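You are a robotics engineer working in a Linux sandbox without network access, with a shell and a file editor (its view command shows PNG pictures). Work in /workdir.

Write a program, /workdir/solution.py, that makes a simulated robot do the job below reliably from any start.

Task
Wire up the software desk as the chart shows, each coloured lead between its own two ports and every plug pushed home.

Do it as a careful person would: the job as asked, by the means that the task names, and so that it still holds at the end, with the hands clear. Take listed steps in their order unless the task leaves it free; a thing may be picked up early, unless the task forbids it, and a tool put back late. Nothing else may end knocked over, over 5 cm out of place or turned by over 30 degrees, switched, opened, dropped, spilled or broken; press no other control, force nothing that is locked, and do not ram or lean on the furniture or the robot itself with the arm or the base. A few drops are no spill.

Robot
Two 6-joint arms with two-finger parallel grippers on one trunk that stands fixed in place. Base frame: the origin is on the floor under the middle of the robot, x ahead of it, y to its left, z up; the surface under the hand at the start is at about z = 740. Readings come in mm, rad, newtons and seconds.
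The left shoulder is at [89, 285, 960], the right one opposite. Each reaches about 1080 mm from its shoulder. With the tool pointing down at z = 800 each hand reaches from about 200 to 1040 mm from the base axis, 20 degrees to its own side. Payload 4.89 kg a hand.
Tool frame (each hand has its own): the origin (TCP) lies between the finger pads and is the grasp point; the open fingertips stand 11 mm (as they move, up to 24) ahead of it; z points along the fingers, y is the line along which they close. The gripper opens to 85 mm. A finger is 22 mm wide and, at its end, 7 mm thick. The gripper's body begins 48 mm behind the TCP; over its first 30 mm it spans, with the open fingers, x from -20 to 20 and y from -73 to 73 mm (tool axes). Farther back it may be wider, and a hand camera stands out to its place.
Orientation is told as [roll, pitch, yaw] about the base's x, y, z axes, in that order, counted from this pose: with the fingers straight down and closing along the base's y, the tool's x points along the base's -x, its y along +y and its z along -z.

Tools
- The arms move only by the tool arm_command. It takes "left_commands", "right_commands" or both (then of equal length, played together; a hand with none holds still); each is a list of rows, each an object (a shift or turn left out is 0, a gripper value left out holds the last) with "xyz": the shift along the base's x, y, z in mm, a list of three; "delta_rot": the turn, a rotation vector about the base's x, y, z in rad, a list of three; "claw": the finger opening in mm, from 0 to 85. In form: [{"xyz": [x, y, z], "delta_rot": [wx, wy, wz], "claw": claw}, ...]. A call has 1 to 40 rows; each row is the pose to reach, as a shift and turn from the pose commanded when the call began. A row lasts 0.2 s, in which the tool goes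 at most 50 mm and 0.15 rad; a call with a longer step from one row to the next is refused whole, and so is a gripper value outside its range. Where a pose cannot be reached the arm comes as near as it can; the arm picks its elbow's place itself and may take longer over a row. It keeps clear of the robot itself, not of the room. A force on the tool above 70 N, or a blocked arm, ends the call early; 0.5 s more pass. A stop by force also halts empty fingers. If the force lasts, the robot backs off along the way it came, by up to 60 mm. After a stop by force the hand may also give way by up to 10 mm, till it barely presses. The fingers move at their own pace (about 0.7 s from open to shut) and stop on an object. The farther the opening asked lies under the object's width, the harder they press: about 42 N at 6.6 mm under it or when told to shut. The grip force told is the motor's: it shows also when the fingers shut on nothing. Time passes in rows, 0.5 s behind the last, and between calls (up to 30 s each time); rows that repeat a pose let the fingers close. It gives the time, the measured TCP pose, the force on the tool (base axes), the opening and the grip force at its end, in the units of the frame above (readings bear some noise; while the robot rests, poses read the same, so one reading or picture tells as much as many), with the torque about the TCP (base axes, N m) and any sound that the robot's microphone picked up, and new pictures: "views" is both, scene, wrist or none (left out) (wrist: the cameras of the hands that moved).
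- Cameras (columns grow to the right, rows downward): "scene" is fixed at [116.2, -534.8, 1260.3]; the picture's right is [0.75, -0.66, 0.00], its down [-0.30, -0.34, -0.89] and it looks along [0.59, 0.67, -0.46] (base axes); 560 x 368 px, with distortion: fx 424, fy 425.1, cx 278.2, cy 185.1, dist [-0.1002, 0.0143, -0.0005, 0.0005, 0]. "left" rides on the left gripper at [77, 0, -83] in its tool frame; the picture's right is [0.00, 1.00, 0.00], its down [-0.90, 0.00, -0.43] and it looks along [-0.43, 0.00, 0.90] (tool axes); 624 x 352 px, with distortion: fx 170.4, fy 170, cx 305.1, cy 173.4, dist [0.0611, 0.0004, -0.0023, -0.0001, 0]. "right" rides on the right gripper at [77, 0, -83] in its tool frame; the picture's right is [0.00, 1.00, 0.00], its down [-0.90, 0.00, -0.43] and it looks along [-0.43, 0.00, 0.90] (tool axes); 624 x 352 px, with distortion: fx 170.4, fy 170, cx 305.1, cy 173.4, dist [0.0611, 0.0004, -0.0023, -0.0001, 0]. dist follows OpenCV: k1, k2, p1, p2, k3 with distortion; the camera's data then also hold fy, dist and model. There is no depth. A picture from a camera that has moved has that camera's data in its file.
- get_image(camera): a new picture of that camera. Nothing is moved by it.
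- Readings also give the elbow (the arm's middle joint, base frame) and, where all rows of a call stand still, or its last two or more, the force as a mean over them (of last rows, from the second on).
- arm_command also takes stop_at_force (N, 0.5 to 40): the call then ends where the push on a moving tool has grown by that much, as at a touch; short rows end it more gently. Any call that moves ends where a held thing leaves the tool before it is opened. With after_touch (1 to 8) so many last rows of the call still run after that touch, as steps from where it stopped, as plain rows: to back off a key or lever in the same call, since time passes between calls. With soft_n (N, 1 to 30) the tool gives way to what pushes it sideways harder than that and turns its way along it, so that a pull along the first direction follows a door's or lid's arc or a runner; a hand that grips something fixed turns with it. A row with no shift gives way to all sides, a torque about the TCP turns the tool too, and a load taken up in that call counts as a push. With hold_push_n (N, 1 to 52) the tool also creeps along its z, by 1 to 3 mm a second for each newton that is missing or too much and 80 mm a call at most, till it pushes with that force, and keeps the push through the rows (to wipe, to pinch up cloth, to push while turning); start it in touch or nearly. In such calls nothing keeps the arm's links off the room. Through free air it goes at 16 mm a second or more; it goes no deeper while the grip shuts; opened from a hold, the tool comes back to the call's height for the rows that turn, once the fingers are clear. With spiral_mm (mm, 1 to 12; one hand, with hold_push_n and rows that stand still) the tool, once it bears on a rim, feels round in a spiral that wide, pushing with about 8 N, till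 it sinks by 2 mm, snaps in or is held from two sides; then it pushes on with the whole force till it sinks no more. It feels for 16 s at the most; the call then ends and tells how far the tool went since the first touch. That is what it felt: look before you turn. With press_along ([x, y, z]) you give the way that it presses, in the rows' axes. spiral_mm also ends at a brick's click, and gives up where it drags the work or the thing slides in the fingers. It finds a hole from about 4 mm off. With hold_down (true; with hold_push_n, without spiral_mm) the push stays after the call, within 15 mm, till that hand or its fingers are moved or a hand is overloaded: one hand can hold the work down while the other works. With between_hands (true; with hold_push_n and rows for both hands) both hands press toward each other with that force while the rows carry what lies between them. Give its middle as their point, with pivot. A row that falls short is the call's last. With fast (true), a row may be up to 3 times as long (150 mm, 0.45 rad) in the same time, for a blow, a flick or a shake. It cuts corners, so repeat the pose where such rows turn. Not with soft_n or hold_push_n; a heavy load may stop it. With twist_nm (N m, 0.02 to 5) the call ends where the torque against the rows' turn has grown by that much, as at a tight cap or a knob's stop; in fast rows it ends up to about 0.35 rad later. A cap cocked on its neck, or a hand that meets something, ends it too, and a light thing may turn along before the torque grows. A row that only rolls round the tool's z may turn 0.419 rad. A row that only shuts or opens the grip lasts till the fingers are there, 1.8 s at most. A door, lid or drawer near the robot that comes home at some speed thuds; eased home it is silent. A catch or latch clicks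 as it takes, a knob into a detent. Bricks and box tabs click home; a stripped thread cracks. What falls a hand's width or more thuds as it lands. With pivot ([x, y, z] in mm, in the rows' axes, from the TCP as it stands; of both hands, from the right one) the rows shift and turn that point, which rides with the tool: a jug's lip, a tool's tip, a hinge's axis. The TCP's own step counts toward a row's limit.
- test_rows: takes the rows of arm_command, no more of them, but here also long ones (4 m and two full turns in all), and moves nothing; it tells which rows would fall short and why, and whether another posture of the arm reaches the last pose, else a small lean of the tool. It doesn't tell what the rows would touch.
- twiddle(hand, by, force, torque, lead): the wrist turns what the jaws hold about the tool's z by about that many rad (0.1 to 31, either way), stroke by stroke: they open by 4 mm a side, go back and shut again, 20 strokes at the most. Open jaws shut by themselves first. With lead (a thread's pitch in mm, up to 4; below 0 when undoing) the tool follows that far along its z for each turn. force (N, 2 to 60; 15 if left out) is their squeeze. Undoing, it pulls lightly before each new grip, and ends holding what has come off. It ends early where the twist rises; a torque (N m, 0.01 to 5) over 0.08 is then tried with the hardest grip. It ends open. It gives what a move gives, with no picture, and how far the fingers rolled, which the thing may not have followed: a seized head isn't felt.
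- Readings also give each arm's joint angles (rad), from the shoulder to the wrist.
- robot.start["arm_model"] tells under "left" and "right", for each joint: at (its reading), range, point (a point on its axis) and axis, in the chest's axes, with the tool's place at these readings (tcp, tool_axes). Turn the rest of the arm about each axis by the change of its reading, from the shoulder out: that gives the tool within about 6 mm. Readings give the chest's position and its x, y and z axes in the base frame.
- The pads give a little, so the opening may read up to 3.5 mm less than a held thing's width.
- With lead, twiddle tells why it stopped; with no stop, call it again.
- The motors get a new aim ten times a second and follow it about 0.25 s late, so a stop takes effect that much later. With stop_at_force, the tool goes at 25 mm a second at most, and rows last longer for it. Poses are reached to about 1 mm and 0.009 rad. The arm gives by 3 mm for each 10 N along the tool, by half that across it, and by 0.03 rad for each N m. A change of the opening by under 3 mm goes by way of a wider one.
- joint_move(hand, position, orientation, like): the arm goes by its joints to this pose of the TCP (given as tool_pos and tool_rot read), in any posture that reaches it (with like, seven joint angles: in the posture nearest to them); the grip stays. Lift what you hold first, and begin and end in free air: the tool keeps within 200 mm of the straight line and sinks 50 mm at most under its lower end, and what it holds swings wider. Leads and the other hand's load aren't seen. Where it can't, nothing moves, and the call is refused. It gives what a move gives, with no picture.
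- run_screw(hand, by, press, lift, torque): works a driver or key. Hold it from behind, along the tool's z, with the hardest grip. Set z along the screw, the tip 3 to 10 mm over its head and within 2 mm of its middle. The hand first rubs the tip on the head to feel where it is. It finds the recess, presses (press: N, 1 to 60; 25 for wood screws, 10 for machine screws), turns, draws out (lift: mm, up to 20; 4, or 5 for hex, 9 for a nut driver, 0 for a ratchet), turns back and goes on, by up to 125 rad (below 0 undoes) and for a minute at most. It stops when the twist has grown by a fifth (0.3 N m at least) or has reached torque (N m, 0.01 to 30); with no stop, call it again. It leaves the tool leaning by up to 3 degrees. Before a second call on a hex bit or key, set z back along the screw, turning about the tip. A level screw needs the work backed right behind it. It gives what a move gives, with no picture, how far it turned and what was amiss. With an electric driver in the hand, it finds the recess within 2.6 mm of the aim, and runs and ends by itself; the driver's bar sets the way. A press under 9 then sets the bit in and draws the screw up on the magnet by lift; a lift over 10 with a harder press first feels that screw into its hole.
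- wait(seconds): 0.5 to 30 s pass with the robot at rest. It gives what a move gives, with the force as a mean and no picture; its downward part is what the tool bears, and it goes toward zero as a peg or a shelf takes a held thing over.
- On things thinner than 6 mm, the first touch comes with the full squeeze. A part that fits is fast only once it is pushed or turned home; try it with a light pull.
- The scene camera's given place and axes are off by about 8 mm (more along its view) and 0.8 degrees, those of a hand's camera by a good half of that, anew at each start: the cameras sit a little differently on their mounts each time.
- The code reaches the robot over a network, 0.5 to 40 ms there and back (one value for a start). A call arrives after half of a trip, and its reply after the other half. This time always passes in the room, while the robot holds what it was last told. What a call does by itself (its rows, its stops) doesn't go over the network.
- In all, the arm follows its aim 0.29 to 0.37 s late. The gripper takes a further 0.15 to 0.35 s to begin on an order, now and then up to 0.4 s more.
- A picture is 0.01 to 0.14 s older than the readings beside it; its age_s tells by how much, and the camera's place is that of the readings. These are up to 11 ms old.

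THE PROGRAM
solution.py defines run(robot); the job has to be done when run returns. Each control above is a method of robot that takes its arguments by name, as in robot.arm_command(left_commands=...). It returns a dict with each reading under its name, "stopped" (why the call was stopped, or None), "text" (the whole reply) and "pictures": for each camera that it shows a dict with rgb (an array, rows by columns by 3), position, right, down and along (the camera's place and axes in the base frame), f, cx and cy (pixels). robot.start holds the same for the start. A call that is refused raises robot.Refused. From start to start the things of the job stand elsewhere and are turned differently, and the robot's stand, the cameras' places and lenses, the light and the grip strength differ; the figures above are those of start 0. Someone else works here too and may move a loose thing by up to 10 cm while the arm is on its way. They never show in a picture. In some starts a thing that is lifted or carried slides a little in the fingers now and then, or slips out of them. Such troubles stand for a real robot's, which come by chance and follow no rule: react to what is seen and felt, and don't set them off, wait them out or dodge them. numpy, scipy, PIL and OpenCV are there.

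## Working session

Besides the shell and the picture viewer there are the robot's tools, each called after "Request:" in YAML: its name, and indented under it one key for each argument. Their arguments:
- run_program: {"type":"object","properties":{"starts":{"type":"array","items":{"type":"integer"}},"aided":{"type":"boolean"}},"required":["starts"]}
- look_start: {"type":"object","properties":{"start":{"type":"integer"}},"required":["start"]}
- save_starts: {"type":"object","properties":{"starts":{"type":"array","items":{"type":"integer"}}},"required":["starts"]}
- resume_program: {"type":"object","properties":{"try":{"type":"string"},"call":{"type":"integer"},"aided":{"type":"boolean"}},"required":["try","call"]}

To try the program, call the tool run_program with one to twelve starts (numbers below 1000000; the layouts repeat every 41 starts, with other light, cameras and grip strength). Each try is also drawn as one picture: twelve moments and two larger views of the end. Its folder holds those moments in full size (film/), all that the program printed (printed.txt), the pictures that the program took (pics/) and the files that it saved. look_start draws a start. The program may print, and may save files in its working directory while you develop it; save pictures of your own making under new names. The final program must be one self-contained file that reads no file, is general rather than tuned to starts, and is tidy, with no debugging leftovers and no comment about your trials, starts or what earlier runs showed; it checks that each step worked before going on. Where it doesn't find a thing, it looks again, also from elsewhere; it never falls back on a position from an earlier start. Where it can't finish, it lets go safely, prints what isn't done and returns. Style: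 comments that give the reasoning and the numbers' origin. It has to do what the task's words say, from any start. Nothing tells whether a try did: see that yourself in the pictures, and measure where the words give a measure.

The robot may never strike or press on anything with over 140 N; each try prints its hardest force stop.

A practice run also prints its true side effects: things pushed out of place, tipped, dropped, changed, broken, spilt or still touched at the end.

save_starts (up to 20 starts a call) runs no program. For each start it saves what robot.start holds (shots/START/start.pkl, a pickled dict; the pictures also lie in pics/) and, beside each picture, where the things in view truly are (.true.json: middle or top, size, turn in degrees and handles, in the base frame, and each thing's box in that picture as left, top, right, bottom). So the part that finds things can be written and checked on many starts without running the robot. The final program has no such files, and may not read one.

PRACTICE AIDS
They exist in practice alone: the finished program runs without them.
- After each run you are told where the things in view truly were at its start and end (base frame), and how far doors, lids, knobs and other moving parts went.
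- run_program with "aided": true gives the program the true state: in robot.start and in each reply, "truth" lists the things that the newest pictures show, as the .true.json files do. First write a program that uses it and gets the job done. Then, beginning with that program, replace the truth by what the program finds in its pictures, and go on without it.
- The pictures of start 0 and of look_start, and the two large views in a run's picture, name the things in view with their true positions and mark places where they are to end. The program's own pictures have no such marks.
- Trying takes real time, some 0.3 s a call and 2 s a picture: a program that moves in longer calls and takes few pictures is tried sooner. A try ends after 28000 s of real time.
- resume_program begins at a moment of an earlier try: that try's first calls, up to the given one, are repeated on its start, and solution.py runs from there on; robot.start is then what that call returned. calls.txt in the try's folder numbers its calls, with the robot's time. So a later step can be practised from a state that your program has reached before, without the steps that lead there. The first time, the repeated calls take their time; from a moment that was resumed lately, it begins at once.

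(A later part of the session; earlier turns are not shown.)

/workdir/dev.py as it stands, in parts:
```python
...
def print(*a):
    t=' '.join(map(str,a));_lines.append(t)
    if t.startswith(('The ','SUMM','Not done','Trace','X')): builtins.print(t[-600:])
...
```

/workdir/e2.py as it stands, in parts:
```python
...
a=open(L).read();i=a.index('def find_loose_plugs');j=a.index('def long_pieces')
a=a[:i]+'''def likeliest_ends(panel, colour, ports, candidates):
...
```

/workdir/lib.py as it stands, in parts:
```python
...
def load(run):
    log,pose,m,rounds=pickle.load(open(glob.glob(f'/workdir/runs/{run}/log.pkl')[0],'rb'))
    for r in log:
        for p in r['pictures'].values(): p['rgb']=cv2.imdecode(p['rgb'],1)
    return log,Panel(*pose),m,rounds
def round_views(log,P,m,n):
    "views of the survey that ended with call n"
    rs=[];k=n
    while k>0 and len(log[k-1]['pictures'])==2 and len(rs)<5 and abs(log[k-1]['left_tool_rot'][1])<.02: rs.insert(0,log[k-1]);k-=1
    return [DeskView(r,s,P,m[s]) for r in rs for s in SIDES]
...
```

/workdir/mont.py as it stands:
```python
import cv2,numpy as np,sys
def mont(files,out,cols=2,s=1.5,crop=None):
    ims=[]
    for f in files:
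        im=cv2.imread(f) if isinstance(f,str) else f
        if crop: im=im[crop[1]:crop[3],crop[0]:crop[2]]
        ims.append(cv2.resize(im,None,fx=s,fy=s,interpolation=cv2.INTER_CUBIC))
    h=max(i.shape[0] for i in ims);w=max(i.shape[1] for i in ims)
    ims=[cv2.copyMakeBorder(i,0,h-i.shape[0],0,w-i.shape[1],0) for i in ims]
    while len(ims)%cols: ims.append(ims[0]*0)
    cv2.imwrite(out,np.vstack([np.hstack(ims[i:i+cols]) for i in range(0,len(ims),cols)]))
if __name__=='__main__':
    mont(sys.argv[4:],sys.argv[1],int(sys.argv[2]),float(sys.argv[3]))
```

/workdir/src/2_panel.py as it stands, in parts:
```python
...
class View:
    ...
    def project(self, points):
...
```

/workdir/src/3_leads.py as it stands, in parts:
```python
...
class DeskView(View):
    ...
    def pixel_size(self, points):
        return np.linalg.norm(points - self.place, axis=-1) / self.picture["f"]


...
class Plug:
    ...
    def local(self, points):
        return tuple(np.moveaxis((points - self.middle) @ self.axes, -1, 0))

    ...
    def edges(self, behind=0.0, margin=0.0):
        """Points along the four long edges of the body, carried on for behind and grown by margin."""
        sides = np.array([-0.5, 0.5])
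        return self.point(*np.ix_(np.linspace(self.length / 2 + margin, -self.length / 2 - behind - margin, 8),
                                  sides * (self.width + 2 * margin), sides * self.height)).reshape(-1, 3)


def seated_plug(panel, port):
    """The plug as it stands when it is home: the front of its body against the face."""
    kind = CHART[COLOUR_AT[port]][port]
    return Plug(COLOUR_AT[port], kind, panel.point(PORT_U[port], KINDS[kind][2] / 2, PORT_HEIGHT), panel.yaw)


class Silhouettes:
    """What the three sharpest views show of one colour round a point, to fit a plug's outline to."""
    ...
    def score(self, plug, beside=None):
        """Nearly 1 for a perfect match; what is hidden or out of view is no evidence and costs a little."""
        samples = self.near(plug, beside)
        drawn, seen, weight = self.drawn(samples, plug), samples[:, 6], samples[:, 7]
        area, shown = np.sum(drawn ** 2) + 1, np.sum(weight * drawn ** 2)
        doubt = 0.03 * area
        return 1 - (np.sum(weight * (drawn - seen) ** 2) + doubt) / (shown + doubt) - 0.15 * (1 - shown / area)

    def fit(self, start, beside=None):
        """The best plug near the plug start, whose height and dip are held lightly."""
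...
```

Request:
run_program:
  starts: [123,125,127,129,131,133]
  aided: true

```text
start 123: the program ran to its end; ended at 489 s after 127 calls; force stops 0; side effects: none; picture: runs/025_start123/film.png
truly, at the start (base frame, mm): red patch lead middle [548.0, 211.0, 743.0]; red banana plug middle [673.0, 229.0, 745.0], turned -92.0 degrees; red banana plug middle [671.0, 185.0, 745.0], turned -92.0 degrees; black patch lead middle [603.0, 356.0, 743.0]; black banana plug middle [728.0, 365.0, 745.0], turned -96.0 degrees; black banana plug middle [723.0, 322.0, 745.0], turned -96.0 degrees; blue patch lead middle [587.0, -9.0, 743.0]; blue network plug middle [700.0, 41.0, 745.0], turned -76.0 degrees; blue network plug middle [710.0, -2.0, 745.0], turned -76.0 degrees; green patch lead middle [568.0, 136.0, 742.0]; green audio plug middle [692.0, 141.0, 744.0], turned -98.0 degrees; green audio plug middle [686.0, 97.0, 744.0], turned -98.0 degrees; yellow patch lead middle [567.0, -236.0, 742.0]; yellow barrel plug middle [682.0, -210.0, 745.0], turned -86.0 degrees; yellow usb plug middle [691.0, -246.0, 744.0], turned -93.0 degrees; white patch lead middle [642.0, -130.0, 742.0]
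truly, at the end (base frame, mm): red patch lead middle [548.0, 211.0, 743.0]; red banana plug middle [673.0, 229.0, 745.0], turned -92.0 degrees; red banana plug middle [671.0, 185.0, 745.0], turned -92.0 degrees; black patch lead middle [603.0, 356.0, 743.0]; black banana plug middle [728.0, 365.0, 745.0], turned -96.0 degrees; black banana plug middle [723.0, 322.0, 745.0], turned -96.0 degrees; blue patch lead middle [625.0, -51.0, 750.0]; blue network plug middle [701.0, 42.0, 745.0], turned -74.0 degrees; blue network plug middle [773.0, -80.0, 772.0], turned -90.0 degrees; green patch lead middle [634.0, 31.0, 750.0]; green audio plug middle [697.0, 145.0, 744.0], turned -48.0 degrees; green audio plug middle [774.0, 29.0, 772.0], turned -90.0 degrees; yellow patch lead middle [645.0, -203.0, 750.0]; yellow barrel plug middle [751.0, -193.0, 745.0], turned -102.0 degrees; yellow usb plug middle [770.0, -193.0, 773.0], turned -89.0 degrees; white patch lead middle [654.0, -140.0, 749.0]
X bent 9 12 -6 None ['snap']
X bent 10 -12 6 stopped in row 3 (right hand): the force on the tool changed by as much as was asked; the commanded pose now lies on the row's line, as far along as the tool got ['snap']
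X bent 6 12 0 None ['snap']
X bent 8 -12 -6 stopped in row 3 (right hand): the force on the tool changed by as much as was asked; the commanded pose now lies on the row's line, as far along as the tool got ['snap']
X before 6:(y1 d-1 a0.4) 8:(y-3 d-0 a0.2) 9:(y-3 d-7 a-1.5) 10:(y1 d7 a-3.2) askew [9, 10] latched [6, 8, 9, 10] pops 0
X press 6 None 8.6
X press 8 None 14.3
X press 9 None 12.2
X press 10 None 16.1
X after 6:(y0 d-0 a0.7) 8:(y-1 d0 a0.4) 9:(y2 d-1 a-0.6) 10:(y2 d3 a-2.4) askew [] latched [6, 8, 9, 10] pops 0
SUMMARY seated 4 tries {} tows 0 pops 0 clock 489 real 671 cpu 72

start 125: the program ran to its end; ended at 407 s after 101 calls; force stops 0; side effects: none; picture: runs/025_start125/film.png
truly, at the start (base frame, mm): red patch lead middle [676.0, 90.0, 743.0]; red banana plug middle [789.0, 145.0, 745.0], turned -74.0 degrees; red banana plug middle [801.0, 102.0, 745.0], turned -74.0 degrees; black patch lead middle [577.0, 163.0, 743.0]; black banana plug middle [680.0, 235.0, 745.0], turned -65.0 degrees; black banana plug middle [699.0, 195.0, 745.0], turned -65.0 degrees; blue patch lead middle [658.0, -65.0, 745.0]; blue network plug middle [781.0, -84.0, 745.0], turned -107.0 degrees; blue network plug middle [766.0, -126.0, 745.0], turned -109.0 degrees; green patch lead middle [621.0, -9.0, 744.0]; green audio plug middle [735.0, 39.0, 745.0], turned -77.0 degrees; green audio plug middle [744.0, -4.0, 745.0], turned -81.0 degrees; yellow patch lead middle [575.0, -338.0, 742.0]; yellow barrel plug middle [689.0, -294.0, 745.0], turned -79.0 degrees; yellow usb plug middle [696.0, -337.0, 744.0], turned -79.0 degrees; white patch lead middle [548.0, -44.0, 744.0]
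truly, at the end (base frame, mm): red patch lead middle [676.0, 90.0, 743.0]; red banana plug middle [789.0, 145.0, 745.0], turned -74.0 degrees; red banana plug middle [801.0, 102.0, 745.0], turned -74.0 degrees; black patch lead middle [577.0, 163.0, 743.0]; black banana plug middle [680.0, 235.0, 745.0], turned -65.0 degrees; black banana plug middle [699.0, 195.0, 745.0], turned -65.0 degrees; blue patch lead middle [672.0, -72.0, 747.0]; blue network plug middle [796.0, -96.0, 746.0], turned -101.0 degrees; blue network plug middle [776.0, -130.0, 745.0], turned -108.0 degrees; green patch lead middle [673.0, -35.0, 748.0]; green audio plug middle [748.0, 49.0, 744.0], turned -79.0 degrees; green audio plug middle [824.0, -71.0, 772.0], turned -90.0 degrees; yellow patch lead middle [709.0, -204.0, 756.0]; yellow barrel plug middle [821.0, -115.0, 772.0], turned -90.0 degrees; yellow usb plug middle [820.0, -293.0, 772.0], turned -90.0 degrees; white patch lead middle [564.0, -45.0, 744.0]
X bent 10 -12 6 stopped in row 3 (right hand): the force on the tool changed by as much as was asked; the commanded pose now lies on the row's line, as far along as the tool got ['snap']
X bent 7 12 0 None ['snap']
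X bent 6 -12 6 stopped in row 2 (right hand): the force on the tool changed by as much as was asked; the commanded pose now lies on the row's line, as far along as the tool got ['snap']
X before 6:(y1 d1 a0.5) 7:(y1 d-5 a-0.6) 10:(y2 d3 a-0.9) askew [7] latched [6, 7, 10] pops 0
X press 6 None 8.6
X press 7 None 9.8
X press 10 None 15.8
X after 6:(y-0 d-1 a0.8) 7:(y1 d-3 a0.1) 10:(y-0 d0 a-0.4) askew [] latched [6, 7, 10] pops 0
SUMMARY seated 3 tries {} tows 0 pops 0 clock 406 real 616 cpu 78

start 127: the program ran to its end; ended at 493 s after 126 calls; force stops 0; side effects: none; picture: runs/025_start127/film.png
truly, at the start (base frame, mm): red patch lead middle [544.0, 23.0, 743.0]; red banana plug middle [654.0, 83.0, 745.0], turned -71.0 degrees; red banana plug middle [668.0, 42.0, 745.0], turned -71.0 degrees; black patch lead middle [521.0, 186.0, 743.0]; black banana plug middle [646.0, 186.0, 745.0], turned -100.0 degrees; black banana plug middle [639.0, 143.0, 745.0], turned -100.0 degrees; blue patch lead middle [554.0, -200.0, 743.0]; blue network plug middle [666.0, -145.0, 745.0], turned -70.0 degrees; blue network plug middle [677.0, -188.0, 745.0], turned -77.0 degrees; green patch lead middle [588.0, -76.0, 742.0]; green audio plug middle [700.0, -21.0, 744.0], turned -74.0 degrees; green audio plug middle [712.0, -63.0, 744.0], turned -74.0 degrees; yellow patch lead middle [580.0, -318.0, 742.0]; yellow barrel plug middle [704.0, -319.0, 745.0], turned -124.0 degrees; yellow usb plug middle [679.0, -355.0, 744.0], turned -124.0 degrees; white patch lead middle [497.0, -282.0, 742.0]
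truly, at the end (base frame, mm): red patch lead middle [544.0, 23.0, 743.0]; red banana plug middle [654.0, 83.0, 745.0], turned -71.0 degrees; red banana plug middle [668.0, 42.0, 745.0], turned -71.0 degrees; black patch lead middle [521.0, 186.0, 743.0]; black banana plug middle [646.0, 186.0, 745.0], turned -100.0 degrees; black banana plug middle [639.0, 143.0, 745.0], turned -100.0 degrees; blue patch lead middle [554.0, -200.0, 743.0]; blue network plug middle [666.0, -145.0, 745.0], turned -71.0 degrees; blue network plug middle [677.0, -188.0, 745.0], turned -77.0 degrees; green patch lead middle [588.0, -76.0, 742.0]; green audio plug middle [700.0, -21.0, 744.0], turned -74.0 degrees; green audio plug middle [712.0, -63.0, 744.0], turned -74.0 degrees; yellow patch lead middle [662.0, -270.0, 759.0]; yellow barrel plug middle [771.0, -165.0, 772.0], turned -90.0 degrees; yellow usb plug middle [770.0, -343.0, 772.0], turned -90.0 degrees; white patch lead middle [655.0, -329.0, 756.0]
X bent 9 -12 6 None ['snap']
X bent 10 -12 6 stopped in row 3 (right hand): the force on the tool changed by as much as was asked; the commanded pose now lies on the row's line, as far along as the tool got ['snap']
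X bent 11 12 -6 None ['snap']
X bent 7 12 0 None ['snap']
X before 7:(y1 d-5 a0.3) 9:(y4 d1 a-1.3) 10:(y0 d3 a-1.0) 11:(y-6 d-1 a0.9) askew [7, 11] latched [7, 9, 10, 11] pops 0
X press 7 None 10.0
X press 9 None 12.0
X press 10 None 16.0
X press 11 None 16.1
X after 7:(y1 d-0 a0.5) 9:(y1 d-1 a-0.3) 10:(y-0 d0 a-0.6) 11:(y-1 d-3 a1.9) askew [] latched [7, 9, 10, 11] pops 0
SUMMARY seated 4 tries {} tows 0 pops 0 clock 492 real 689 cpu 66

start 129: the program ran to its end; ended at 487 s after 124 calls; force stops 0; side effects: none; picture: runs/025_start129/film.png
truly, at the start (base frame, mm): red patch lead middle [652.0, 72.0, 743.0]; red banana plug middle [773.0, 40.0, 745.0], turned -115.0 degrees; red banana plug middle [755.0, 0.0, 745.0], turned -115.0 degrees; black patch lead middle [613.0, 214.0, 743.0]; black banana plug middle [738.0, 202.0, 745.0], turned -105.0 degrees; black banana plug middle [727.0, 160.0, 745.0], turned -105.0 degrees; blue patch lead middle [582.0, -193.0, 743.0]; blue network plug middle [698.0, -144.0, 745.0], turned -76.0 degrees; blue network plug middle [702.0, -180.0, 745.0], turned -76.0 degrees; green patch lead middle [649.0, -123.0, 742.0]; green audio plug middle [748.0, -56.0, 744.0], turned -57.0 degrees; green audio plug middle [772.0, -93.0, 744.0], turned -57.0 degrees; yellow patch lead middle [661.0, -379.0, 742.0]; yellow barrel plug middle [780.0, -352.0, 745.0], turned -88.0 degrees; yellow usb plug middle [781.0, -396.0, 744.0], turned -88.0 degrees; white patch lead middle [618.0, -245.0, 744.0]
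truly, at the end (base frame, mm): red patch lead middle [652.0, 72.0, 743.0]; red banana plug middle [773.0, 40.0, 745.0], turned -115.0 degrees; red banana plug middle [755.0, 0.0, 745.0], turned -115.0 degrees; black patch lead middle [613.0, 214.0, 743.0]; black banana plug middle [738.0, 202.0, 745.0], turned -105.0 degrees; black banana plug middle [727.0, 160.0, 745.0], turned -105.0 degrees; blue patch lead middle [668.0, -237.0, 750.0]; blue network plug middle [702.0, -128.0, 745.0], turned -56.0 degrees; blue network plug middle [822.0, -230.0, 772.0], turned -90.0 degrees; green patch lead middle [685.0, -136.0, 750.0]; green audio plug middle [756.0, -48.0, 744.0], turned -47.0 degrees; green audio plug middle [823.0, -121.0, 772.0], turned -90.0 degrees; yellow patch lead middle [691.0, -347.0, 749.0]; yellow barrel plug middle [790.0, -360.0, 745.0], turned -114.0 degrees; yellow usb plug middle [820.0, -343.0, 771.0], turned -90.0 degrees; white patch lead middle [688.0, -255.0, 749.0]
X bent 9 -12 -6 stopped in row 3 (right hand): the force on the tool changed by as much as was asked; the commanded pose now lies on the row's line, as far along as the tool got ['snap']
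X bent 10 12 -6 None ['snap']
X bent 6 -12 6 stopped in row 3 (right hand): the force on the tool changed by as much as was asked; the commanded pose now lies on the row's line, as far along as the tool got ['snap']
X bent 8 -12 6 stopped in row 2 (right hand): the force on the tool changed by as much as was asked; the commanded pose now lies on the row's line, as far along as the tool got ['snap']
X before 6:(y1 d-1 a-0.1) 8:(y1 d2 a0.5) 9:(y-5 d2 a-0.7) 10:(y-4 d0 a-1.9) askew [9] latched [6, 8, 9, 10] pops 0
X press 6 None 8.8
X press 8 None 13.7
X press 9 None 11.9
X press 10 None 16.0
X after 6:(y0 d-1 a0.9) 8:(y-1 d2 a0.8) 9:(y0 d1 a-0.0) 10:(y1 d-0 a-0.6) askew [] latched [6, 8, 9, 10] pops 0
SUMMARY seated 4 tries {} tows 0 pops 0 clock 486 real 696 cpu 75

start 131: the program ran to its end; ended at 458 s after 125 calls; force stops 0; side effects: none; picture: runs/025_start131/film.png
truly, at the start (base frame, mm): red patch lead middle [634.0, 240.0, 743.0]; red banana plug middle [759.0, 244.0, 745.0], turned -99.0 degrees; red banana plug middle [753.0, 200.0, 745.0], turned -99.0 degrees; black patch lead middle [633.0, 346.0, 743.0]; black banana plug middle [748.0, 395.0, 745.0], turned -77.0 degrees; black banana plug middle [758.0, 352.0, 745.0], turned -77.0 degrees; blue patch lead middle [682.0, 99.0, 743.0]; blue network plug middle [799.0, 57.0, 745.0], turned -121.0 degrees; blue network plug middle [776.0, 20.0, 745.0], turned -121.0 degrees; green patch lead middle [677.0, 175.0, 742.0]; green audio plug middle [801.0, 164.0, 744.0], turned -104.0 degrees; green audio plug middle [790.0, 121.0, 744.0], turned -106.0 degrees; yellow patch lead middle [681.0, -188.0, 742.0]; yellow barrel plug middle [797.0, -151.0, 745.0], turned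 -83.0 degrees; yellow usb plug middle [802.0, -194.0, 744.0], turned -83.0 degrees; white patch lead middle [699.0, -73.0, 742.0]
truly, at the end (base frame, mm): red patch lead middle [634.0, 240.0, 743.0]; red banana plug middle [759.0, 244.0, 745.0], turned -99.0 degrees; red banana plug middle [753.0, 200.0, 745.0], turned -99.0 degrees; black patch lead middle [633.0, 346.0, 743.0]; black banana plug middle [748.0, 395.0, 745.0], turned -77.0 degrees; black banana plug middle [758.0, 352.0, 745.0], turned -77.0 degrees; blue patch lead middle [682.0, 99.0, 743.0]; blue network plug middle [799.0, 57.0, 745.0], turned -121.0 degrees; blue network plug middle [776.0, 20.0, 745.0], turned -121.0 degrees; green patch lead middle [728.0, 86.0, 751.0]; green audio plug middle [805.0, 166.0, 744.0], turned -78.0 degrees; green audio plug middle [874.0, 79.0, 772.0], turned -90.0 degrees; yellow patch lead middle [744.0, -141.0, 748.0]; yellow barrel plug middle [853.0, -135.0, 745.0], turned -104.0 degrees; yellow usb plug middle [870.0, -144.0, 771.0], turned -86.0 degrees; white patch lead middle [755.0, -133.0, 759.0]
X bent 9 -12 -6 stopped in row 3 (right hand): the force on the tool changed by as much as was asked; the commanded pose now lies on the row's line, as far along as the tool got ['snap']
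X bent 10 12 6 None ['snap']
X bent 11 12 -6 None ['snap']
X bent 6 12 0 None ['snap']
X before 6:(y1 d-1 a0.3) 9:(y-0 d3 a-0.3) 11:(y-5 d-7 a0.2) askew [11] latched [6, 9, 11] pops 0
X press 6 None 8.8
X press 9 None 12.1
X press 11 None 15.9
X after 6:(y0 d-0 a0.2) 9:(y1 d1 a-0.1) 11:(y-2 d3 a1.1) askew [] latched [6, 9, 11] pops 0
SUMMARY seated 3 tries {} tows 0 pops 0 clock 458 real 634 cpu 79

start 133: the program ran to its end; ended at 500 s after 123 calls; force stops 0; side effects: none; picture: runs/025_start133/film.png
truly, at the start (base frame, mm): red patch lead middle [630.0, 190.0, 743.0]; red banana plug middle [754.0, 171.0, 745.0], turned -109.0 degrees; red banana plug middle [740.0, 129.0, 745.0], turned -109.0 degrees; black patch lead middle [656.0, 272.0, 743.0]; black banana plug middle [780.0, 288.0, 745.0], turned -93.0 degrees; black banana plug middle [778.0, 244.0, 745.0], turned -93.0 degrees; blue patch lead middle [627.0, -44.0, 743.0]; blue network plug middle [748.0, -19.0, 745.0], turned -89.0 degrees; blue network plug middle [749.0, -64.0, 745.0], turned -89.0 degrees; green patch lead middle [585.0, 49.0, 742.0]; green audio plug middle [703.0, 87.0, 744.0], turned -82.0 degrees; green audio plug middle [709.0, 43.0, 744.0], turned -82.0 degrees; yellow patch lead middle [668.0, -236.0, 742.0]; yellow barrel plug middle [789.0, -220.0, 745.0], turned -94.0 degrees; yellow usb plug middle [786.0, -264.0, 744.0], turned -93.0 degrees; white patch lead middle [623.0, -239.0, 744.0]
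truly, at the end (base frame, mm): red patch lead middle [630.0, 190.0, 743.0]; red banana plug middle [754.0, 171.0, 745.0], turned -109.0 degrees; red banana plug middle [740.0, 129.0, 745.0], turned -109.0 degrees; black patch lead middle [656.0, 272.0, 743.0]; black banana plug middle [780.0, 288.0, 745.0], turned -93.0 degrees; black banana plug middle [778.0, 244.0, 745.0], turned -93.0 degrees; blue patch lead middle [673.0, -88.0, 750.0]; blue network plug middle [750.0, -17.0, 745.0], turned -94.0 degrees; blue network plug middle [822.0, -130.0, 772.0], turned -90.0 degrees; green patch lead middle [681.0, -28.0, 750.0]; green audio plug middle [713.0, 103.0, 744.0], turned -32.0 degrees; green audio plug middle [824.0, -21.0, 772.0], turned -90.0 degrees; yellow patch lead middle [690.0, -236.0, 749.0]; yellow barrel plug middle [793.0, -220.0, 745.0], turned -101.0 degrees; yellow usb plug middle [820.0, -243.0, 772.0], turned -90.0 degrees; white patch lead middle [690.0, -173.0, 751.0]
X bent 10 12 6 None ['snap']
X bent 9 -12 6 stopped in row 3 (right hand): the force on the tool changed by as much as was asked; the commanded pose now lies on the row's line, as far along as the tool got ['snap']
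X bent 6 12 -6 None ['snap']
X bent 8 12 0 None ['snap']
X before 6:(y1 d-0 a0.2) 8:(y-0 d-3 a0.4) 9:(y3 d4 a-1.4) 10:(y5 d-2 a-2.1) askew [10] latched [6, 8, 9, 10] pops 0
X press 6 None 9.3
X press 8 None 14.0
X press 9 None 12.1
X press 10 None 15.8
X after 6:(y1 d-0 a0.3) 8:(y-1 d-2 a0.6) 9:(y1 d1 a-0.8) 10:(y0 d-0 a-0.4) askew [] latched [6, 8, 9, 10] pops 0
SUMMARY seated 4 tries {} tows 0 pops 0 clock 500 real 722 cpu 75
```

```bash
cd /workdir && cat lib.py | head -60; cat runs/025_start131/dev.txt | cut -c1-170 | head -60
```

```text
import glob,pickle,time,sys,json
for f in sorted(glob.glob('/workdir/src/[1-6]*.py')): exec(compile(open(f).read(),f,'exec'))
from mont import mont
BGR={'red':(0,0,255),'green':(0,200,0),'blue':(255,80,0),'yellow':(0,220,255),'white':(255,255,255),'black':(0,0,0)}
def ortho(views,P,s=1.0,h=4,u0=-100,u1=680,o1=300):
    u,o=np.meshgrid(np.arange(u0,u1,1/s),np.arange(-10,o1,1/s));X=P.point(u,o,h)
    out=np.zeros(u.shape+(3,),np.uint8);best=np.full(u.shape,1e9)
    for v in views:
        im,=v.sample(X,[v.rgb],cv2.INTER_CUBIC)
        d=np.linalg.norm(X-v.place,axis=-1)+1000*~v.shows(X)
        m=d<best;out[m]=im[m][:,::-1];best[m]=d[m]
    def px(p):
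        a,b,_=P.local(np.asarray(p));return np.int32(np.round(np.stack([(a-u0)*s,(b+10)*s],-1)))
    return out,px
def drawplug(im,px,p,col=(255,0,255),txt=None):
    c=px(p.point(np.array([1,1,-1,-1])*p.length/2,np.array([1,-1,-1,1])*p.width/2))
    cv2.polylines(im,[c],True,col,1);cv2.line(im,tuple(px(p.point(p.length/2)).tolist()),tuple(px(p.point(p.length/2+p.tip)).tolist()),col,1)
    cv2.putText(im,txt or '%d'%(p.fit*100),tuple((px(p.point(-p.length))+[4,8]).tolist()),0,.38,col,1)
def load(run):
    log,pose,m,rounds=pickle.load(open(glob.glob(f'/workdir/runs/{run}/log.pkl')[0],'rb'))
    for r in log:
        for p in r['pictures'].values(): p['rgb']=cv2.imdecode(p['rgb'],1)
    return log,Panel(*pose),m,rounds
def round_views(log,P,m,n):
    "views of the survey that ended with call n"
    rs=[];k=n
    while k>0 and len(log[k-1]['pictures'])==2 and len(rs)<5 and abs(log[k-1]['left_tool_rot'][1])<.02: rs.insert(0,log[k-1]);k-=1
    return [DeskView(r,s,P,m[s]) for r in rs for s in SIDES]
def state(run,i):
    log,P,m,rounds=load(run);seated=rounds[i][1]
    vs=round_views(log,P,m,rounds[i][0]);loose={}
    for v in vs:
        for k in seated: v.blank(seated_plug(P,k))
    for c in CHART:
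        ports=[k for k in CHART[c] if k not in seated]
        if ports: loose.update(find_loose_plugs(vs,P,c,ports))
    return Obstacles(P,seated,loose,mend_cables(find_cables(vs,P),list(loose.values())+[seated_plug(P,k) for k in seated])),vs,P
class FakeHand:
    def __init__(s,side): s.side=side
def fakejob(P,ob):
    j=Job.__new__(Job);j.panel=P;j.hands=[FakeHand(s) for s in SIDES];j.placed=set(ob.seated);j.latched=set(ob.seated)
    j.tries=dict.fromkeys(COLOUR_AT,0);j.misses=dict.fromkeys(COLOUR_AT,0);j.touched=[];j.pulled_for={};j.askew=set();j.pressed=set();return j
def plans(run,i,ks=None):
    ob,vs,P=state(run,i);j=fakejob(P,ob)
    for k,p in ob.loose.items():
        if ks and k not in ks: continue
        c,h,st=j.plan(ob,k);print(run,i,k,p.colour,np.round(P.local(p.middle)),round(np.degrees(p.yaw)),'fit %.2f cost %.1f'%(p.fit,c),st and st.func.__name__)
    return ob,vs,P,j
panel [8.79830e+02 3.87297e+02 7.39938e+02 1.00000e-03]
#8 r0 t=24 seated [] loose 0:0.94 2:0.94 1:0.90 3:0.92 4:0.93 8:0.93 5:0.94 6:0.89 7:0.94 10:0.95 9:0.89 11:0.90
  connect 9 white right (448,64,6) yaw -5 | gap 0.5 sweep None back 16.5 tilt 15 sw 0 open 22 cost 1.9
    take #16 True off [0.4 1.6 0.1] w 12.1 F [-0.3, -0.3, 1.0]
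     #23 the right tool went since the first touch: [9.0, 0.0, 5.3] | heard: snap | stopped in row 3 (right hand): sank
    insert #23 True past home [1.  0.  3.6] w 12.1
     #24 stopped in row 3 (right hand): the force on the tool changed by as much as was asked; the commanded pose now lies on the row's line, as far along as the tool got
X bent 9 -12 -6 stopped in row 3 (right hand): the force on the tool changed by as much as was asked; the commanded pose now lies on the row's line, as far along as the t
#29 r1 t=88 seated [9] loose 0:0.94 2:0.94 1:0.91 3:0.91 4:0.93 8:0.93 5:0.94 6:0.89 7:0.94 10:0.95 11:0.85
  connect 10 yellow right (582,82,4) yaw 6 | gap 0.5 sweep None back 16.5 tilt 10 sw 0 open 26 cost 1.1
    take #34 True off [-0.2  0.1 -0.1] w 16.4 F [0.1, 0.2, 1.3]
     #40 the right tool went since the first touch: [8.3, 0.4, 2.2] | heard: snap | stopped in row 3 (right hand): sank
    insert #40 True past home [0.3 0.4 0.5] w 16.4
X bent 10 12 6 None ['snap']
#46 r2 t=144 seated [9, 10] loose 0:0.93 2:0.94 1:0.90 3:0.89 4:0.93 8:0.93 5:0.94 6:0.94 7:0.82 11:0.85
  connect 11 white right (494,67,6) yaw 3 | gap 0.5 sweep None back 16.5 tilt 15 sw 0 open 26 cost 5.5
    take #54 True off [-0.4 -1.7  2.8] w 16.2 F [0.3, -1.5, 4.2]
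     #59 the right tool went since the first touch: [10.5, 0.3, 2.4] | heard: snap | stopped in row 3 (right hand): sank
    insert #59 True past home [3.7 0.5 0.5] w 16.2
X bent 11 12 -6 None ['snap']
#65 r3 t=206 seated [9, 11] loose 0:0.94 2:0.94 1:0.90 3:0.91 4:0.93 8:0.93 5:0.94 6:0.89 7:0.83 10:0.76
  connect 6 green left (263,96,4) yaw -15 | gap 0.5 sweep None back 16.5 tilt 15 sw 0 open 19 cost 1.2
    take #72 True off [ 0.9 -0.7  0.9] w 9.1 F [0.5, -1.2, 0.6]
     #78 the left tool went since the first touch: [8.5, -0.3, 2.1] | heard: snap | stopped in row 3 (left hand): sank
    insert #78 True past home [ 1.8 -0.7  0.4] w 8.7
X bent 6 12 0 None ['snap']
X before 6:(y1 d-1 a0.3) 9:(y-0 d3 a-0.3) 11:(y-5 d-7 a0.2) askew [11] latched [6, 9, 11] pops 0
    take #92 True off [-0.6  0.1 -0.1] w 9.2 F [0.2, -3.3, -0.9]
     #94 the left tool went since the first touch: [0.6, 0.0, 0.3]
     #95 stopped in row 7 (left hand): the force on the tool changed by as much as was asked; the commanded pose now lies on the row's line, as far along as the tool got
     #96 the left tool went since the first touch: [0.0, -0.1, -0.1]
  PRESS 6 None
X press 6 None 8.8
    take #104 True off [ 0.3 -0.5 -0.1] w 12.1 F [0.0, 1.0, -0.7]
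     #106 the right tool went since the first touch: [0.5, -0.1, 0.0]
     #107 stopped in row 7 (right hand): the force on the tool changed by as much as was asked; the commanded pose now lies on the row's line, as far along as the tool go
     #108 the right tool went since the first touch: [0.0, 0.1, -0.1]
  PRESS 9 None
X press 9 None 12.1
    take #116 True off [ 0.  -0.1 -0.5] w 15.9 F [0.4, -0.4, 0.4]
     #118 the right tool went since the first touch: [1.0, 0.2, 0.0]
     #119 stopped in row 9 (right hand): the force on the tool changed by as much as was asked; the commanded pose now lies on the row's line, as far along as the tool go
     #120 the right tool went since the first touch: [0.1, -0.3, 0.0]
  PRESS 11 None
X press 11 None 15.9
X after 6:(y0 d-0 a0.2) 9:(y1 d1 a-0.1) 11:(y-2 d3 a1.1) askew [] latched [6, 9, 11] pops 0
SUMMARY seated 3 tries {} tows 0 pops 0 clock 458 real 634 cpu 79
```

```bash
cd /workdir && cat > t20.py <<'EOF'
from lib import *
log,P,m,rounds=load('025_start131')
tiles=[]
for n in (46,65):
    vs=round_views(log,P,m,n)
    home=seated_plug(P,10); sil=Silhouettes(vs,'yellow',home.middle); p=sil.fit(home)
    print(n,len(vs),'home score %.2f'%sil.score(home),'fit %.2f'%p.fit,np.round(home.local(p.middle),1),np.degrees([p.yaw,p.dip]).round(1))
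    row=[]
    for v in sorted(vs,key=lambda v:v.pixel_size(home.middle))[:3]:
        c=v.project(home.middle).round().astype(int); x0,y0=c[0]-40,c[1]-40
        im=cv2.resize(v.rgb[y0:y0+70,x0:x0+80,::-1],None,fx=6,fy=6,interpolation=cv2.INTER_CUBIC)
        for q,col in ((home,(0,255,0)),(p,(255,0,255))):
            cv2.polylines(im,[cv2.convexHull(np.int32((v.project(q.edges())-[x0-.5,y0-.5])*6))],True,col,1)
        row.append(im)
    tiles.append(np.hstack(row))
cv2.imwrite('v/a.png',np.vstack(tiles))
EOF
python t20.py
```

```text
46 6 home score 0.55 fit 0.68 [-3.8 -1.5 -2. ] [-2.7  0.1]
65 6 home score 0.56 fit 0.81 [-10.9   0.4   1.5] [-16.2  16.3]
```

View /workdir/v/a.png

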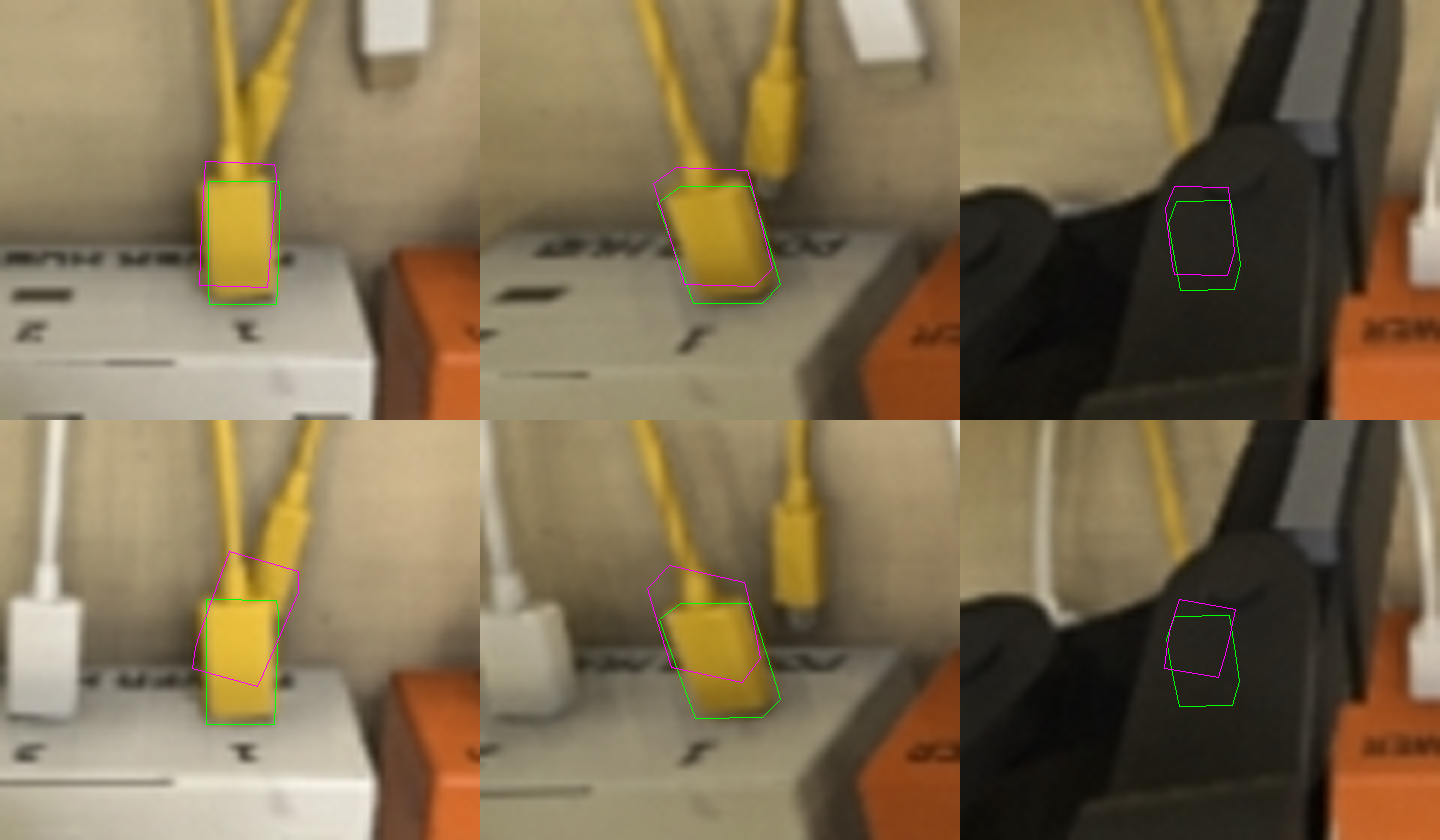

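```bash
cd /workdir && nproc && cat > t21.py <<'EOF'
from lib import *
def one(run):
    log,P,m,rounds=load(run); out=[]
    for i,(n,seated,loose) in enumerate(rounds):
        vs=round_views(log,P,m,n)[:6]
        if len(vs)<6: continue
        for port in range(12):
            home=seated_plug(P,port); sil=Silhouettes(vs,home.colour,home.middle); s=sil.score(home)
            if s<-0.05 and port not in seated: out.append((run,i,port,0,s,-1,0,0,0,0,0)); continue
            p=sil.fit(home)
            out.append((run,i,port,int(port in seated),s,p.fit,*home.local(p.middle),np.degrees(p.yaw-home.yaw),np.degrees(p.dip)))
    return out
if __name__=='__main__':
    from multiprocessing import Pool
    runs=[f.split('/')[1] for f in sorted(glob.glob('runs/01[89]_*/log.pkl')+glob.glob('runs/02[01]_*/log.pkl'))]
    pickle.dump(sum(Pool(4).map(one,runs,1),[]),open('t21.pkl','wb'))
EOF
time OMP_NUM_THREADS=1 OPENBLAS_NUM_THREADS=1 python t21.py
```

```text
2
Still running in the background as job /tmp/bash_jobs.1000/5b6cdf3cf89c (pid 8627).
```

```bash
cd /workdir && cat /tmp/bash_jobs.1000/5b6cdf3cf89c/stderr | tail -5; python - <<'EOF'
import pickle,numpy as np
d=pickle.load(open('t21.pkl','rb')); print(len(d))
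a=np.array([x[2:] for x in d],float)
np.set_printoptions(linewidth=200,suppress=True,precision=2)
for port in range(12):
    t=a[(a[:,0]==port)&(a[:,1]==1)]; e=a[(a[:,0]==port)&(a[:,1]==0)]
    print(port,'taken',len(t),'home score',np.percentile(t[:,2],[0,1,5,50]),'fit',np.percentile(t[:,3],[0,1,50]),'along',np.percentile(t[:,4],[0,1,50]),'| empty',len(e),np.percentile(e[:,2],[50,95,99,100]))
print('empty with high score')
for x in sorted([x for x in d if not x[3]],key=lambda x:-x[4])[:25]: print(x[:3],np.array(x[4:]))
print('taken with low score')
for x in sorted([x for x in d if x[3]],key=lambda x:x[4])[:25]: print(x[:3],np.array(x[4:]))
print('dip>4',sum(1 for x in d if x[3] and abs(x[-1])>4),'yaw>4',sum(1 for x in d if x[3] and abs(x[-2])>4),'of',sum(x[3] for x in d))
last={}
for x in d: last[x[0]]=max(last.get(x[0],0),x[1])
print([(x[0],x[2],round(x[-2],1),round(x[-1],1)) for x in d if x[3] and x[1]==last[x[0]] and max(abs(x[-1]),abs(x[-2]))>4])
EOF
```

```text
real	12m4.750s
user	23m20.143s
sys	0m21.171s
11748
0 taken 726 home score [0.72 0.77 0.78 0.83] fit [0.8  0.81 0.84] along [-0.39 -0.1   0.49] | empty 253 [-0.07 -0.07 -0.07 -0.05]
1 taken 501 home score [0.68 0.69 0.7  0.77] fit [0.71 0.73 0.78] along [0.24 0.71 2.44] | empty 478 [-0.07 -0.07 -0.06  0.14]
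2 taken 650 home score [0.77 0.78 0.79 0.82] fit [0.81 0.82 0.83] along [-0.14  0.03  0.59] | empty 329 [-0.08 -0.07 -0.07 -0.06]
3 taken 592 home score [0.66 0.67 0.68 0.75] fit [0.67 0.68 0.76] along [0.89 1.4  2.58] | empty 387 [-0.07 -0.05 -0.    0.02]
4 taken 468 home score [0.59 0.76 0.78 0.8 ] fit [0.79 0.8  0.81] along [-0.84 -0.59  0.3 ] | empty 511 [-0.09 -0.08 -0.08 -0.08]
5 taken 443 home score [0.72 0.75 0.78 0.81] fit [0.77 0.78 0.82] along [-0.22 -0.06  0.64] | empty 536 [-0.08 -0.08 -0.04 -0.  ]
6 taken 515 home score [0.75 0.77 0.79 0.82] fit [0.79 0.8  0.82] along [-0.06  0.01  0.77] | empty 464 [-0.08 -0.08 -0.08 -0.07]
7 taken 590 home score [0.39 0.55 0.79 0.81] fit [0.8  0.8  0.82] along [-0.76 -0.29  0.2 ] | empty 389 [-0.08 -0.08 -0.08 -0.06]
8 taken 599 home score [0.54 0.67 0.75 0.78] fit [0.77 0.77 0.79] along [-0.1   0.16  1.04] | empty 380 [-0.09 -0.08 -0.08 -0.08]
9 taken 380 home score [0.18 0.48 0.58 0.73] fit [0.69 0.72 0.78] along [-3.25 -1.33 -0.44] | empty 599 [-0.09 -0.08 -0.08 -0.08]
10 taken 530 home score [0.32 0.58 0.77 0.81] fit [0.81 0.81 0.82] along [-2.4  -1.77 -0.48] | empty 449 [-0.08 -0.06 -0.04 -0.04]
11 taken 469 home score [0.4  0.45 0.6  0.77] fit [0.33 0.42 0.79] along [0.15 0.38 1.54] | empty 510 [-0.08 -0.08 -0.08 -0.08]
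empty with high score
('019_start49', 14, 1) [ 0.14  0.08 29.62  0.25  0.35  0.62 -0.44]
('021_start84', 0, 3) [ 0.02 -0.06 28.    2.16  1.21  1.41 -1.49]
('020_start57', 0, 3) [ 0.02 -0.06 27.7  -0.72  1.4  -0.14 -4.33]
('018_start57', 0, 3) [ 0.01 -0.07 26.82 -0.6   2.85  0.1  -8.63]
('019_start42', 0, 3) [-0.    0.11 24.5  -3.21  1.69 -5.41 -4.08]
('018_start43', 0, 3) [-0.   -0.01 26.83  1.18  0.59 -0.03 -0.89]
('019_start82', 13, 5) [ -0.    -0.15  46.51 -20.16   0.88 -21.6   -3.93]
('020_start98', 0, 3) [-0.01 -0.09 29.4  -0.42  1.2   0.58 -4.03]
('020_start98', 1, 3) [-0.01 -0.11 28.31  1.94  1.8   0.59 -6.12]
('019_start42', 2, 3) [-0.02  0.12 26.9  -3.01  2.15 -4.65 -5.45]
('018_start57', 1, 3) [-0.02 -0.11 28.05 -4.75  0.59 -8.52 -1.79]
('019_start42', 1, 3) [-0.02  0.1  26.89 -1.38  1.8  -2.21 -5.28]
('020_start43', 0, 3) [-0.03 -0.11 28.75  0.26  0.45 -1.59 -0.88]
('021_start83', 0, 3) [-0.03  0.08 27.56 -1.5   1.11 -2.03 -1.77]
('020_start98', 1, 5) [ -0.03  -0.15  36.12 -19.27   0.24 -25.87  -1.05]
('020_start98', 2, 5) [ -0.03  -0.15  22.86  -9.24   0.11 -19.09  -0.24]
('020_start98', 0, 5) [ -0.04  -0.15  41.39 -10.13   0.41 -12.99   1.54]
('020_start98', 2, 10) [-0.04 -0.15 35.68 -0.36  0.   -0.38 -0.  ]
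('018_start57', 0, 5) [ -0.04  -0.15  80.96 -39.67   0.35 -25.56  -1.52]
('020_start98', 1, 10) [-0.04 -0.15 42.33 -0.38  0.   -0.34  0.01]
('020_start98', 5, 10) [-0.04 -0.15 40.55 -0.38  0.   -0.36 -0.  ]
('021_start83', 2, 3) [-0.04  0.07 26.87 -2.03  1.06 -2.45 -1.05]
('021_start83', 1, 3) [-0.04  0.07 27.92 -1.36  0.97 -1.98 -1.75]
('020_start98', 0, 10) [-0.04 -0.15 50.25 -0.5   0.   -0.42 -0.  ]
('020_start98', 4, 10) [-0.04 -0.15 47.34 -0.41  0.   -0.38 -0.  ]
taken with low score
('021_start87', 8, 9) [ 0.18  0.81 -3.25 -2.23 -1.5  10.6  -7.08]
('020_start85', 13, 10) [ 0.32  0.84 -1.81  2.71 -0.1  -8.04  1.22]
('020_start57', 21, 7) [ 0.39  0.82 -0.52 -1.5   0.32  7.37 -0.35]
('020_start57', 22, 7) [ 0.4   0.82 -0.32 -1.44  0.32  7.3  -0.76]
('019_start42', 20, 7) [ 0.4   0.83 -0.34 -1.12  0.26  8.44 -0.17]
('020_start98', 22, 11) [  0.4    0.42   4.16   1.61   2.85   0.1  -10.41]
('021_start87', 15, 9) [ 0.41  0.77 -0.94  2.07 -0.41  1.87 -6.67]
('020_start57', 23, 7) [ 0.42  0.82 -0.76 -1.46  0.78  6.74 -1.14]
('021_start87', 16, 9) [ 0.42  0.77 -1.36  1.65 -0.65  1.55 -7.39]
('020_start98', 21, 11) [  0.43   0.4    4.67   1.33   4.03  -0.2  -11.92]
('020_start98', 19, 11) [ 0.43  0.46  4.18  1.54  2.87 -0.71 -8.98]
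('020_start89', 20, 11) [ 0.45  0.33  7.01  0.01  0.39 -0.62  0.28]
('019_start42', 21, 7) [ 0.45  0.82 -0.38 -0.85  0.37  8.27 -0.33]
('020_start98', 18, 11) [ 0.45  0.46  3.91  1.26  3.39 -0.97 -9.95]
('020_start98', 17, 11) [  0.45   0.45   4.42   1.14   3.5   -0.54 -10.66]
('020_start98', 15, 11) [  0.46   0.46   3.3    1.16   3.51  -0.34 -11.45]
('020_start98', 23, 11) [  0.46   0.42   5.23   1.1    3.5   -0.29 -11.68]
('020_start98', 14, 11) [  0.46   0.48   3.19   1.12   3.54  -0.54 -11.02]
('020_start98', 16, 11) [ 0.47  0.5   3.05  1.05  1.36 -0.91 -5.3 ]
('021_start87', 13, 9) [ 0.47  0.79 -1.19  1.52 -0.79  1.35 -6.62]
('020_start98', 20, 11) [ 0.48  0.5   4.11  0.98  1.68 -0.69 -7.32]
('020_start89', 16, 11) [ 0.48  0.4   6.16 -0.16  1.83 -0.26 -3.31]
('021_start87', 18, 9) [ 0.49  0.8  -1.4   1.47 -0.54  1.26 -6.65]
('020_start89', 18, 11) [ 0.49  0.4   6.78  0.01  0.47 -1.05  0.59]
('021_start87', 14, 9) [ 0.49  0.79 -0.63  0.97 -0.89  1.16 -7.08]
dip>4 56 yaw>4 52 of 6463
[('018_start13', 11, np.float64(-0.4), np.float64(-5.1)), ('018_start48', 9, np.float64(2.6), np.float64(4.9)), ('018_start57', 4, np.float64(4.0), np.float64(-1.3)), ('019_start42', 7, np.float64(6.0), np.float64(-0.6)), ('019_start42', 9, np.float64(1.7), np.float64(-6.8)), ('019_start49', 7, np.float64(4.6), np.float64(-4.6)), ('019_start53', 5, np.float64(4.5), np.float64(0.0)), ('019_start82', 9, np.float64(5.4), np.float64(1.4)), ('020_start85', 10, np.float64(-4.6), np.float64(1.4)), ('020_start97', 6, np.float64(-5.0), np.float64(-0.5)), ('020_start98', 11, np.float64(-0.3), np.float64(-11.7)), ('021_start84', 4, np.float64(4.3), np.float64(-1.0)), ('021_start86', 11, np.float64(-1.9), np.float64(5.3)), ('021_start87', 9, np.float64(1.2), np.float64(-5.9))]
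```

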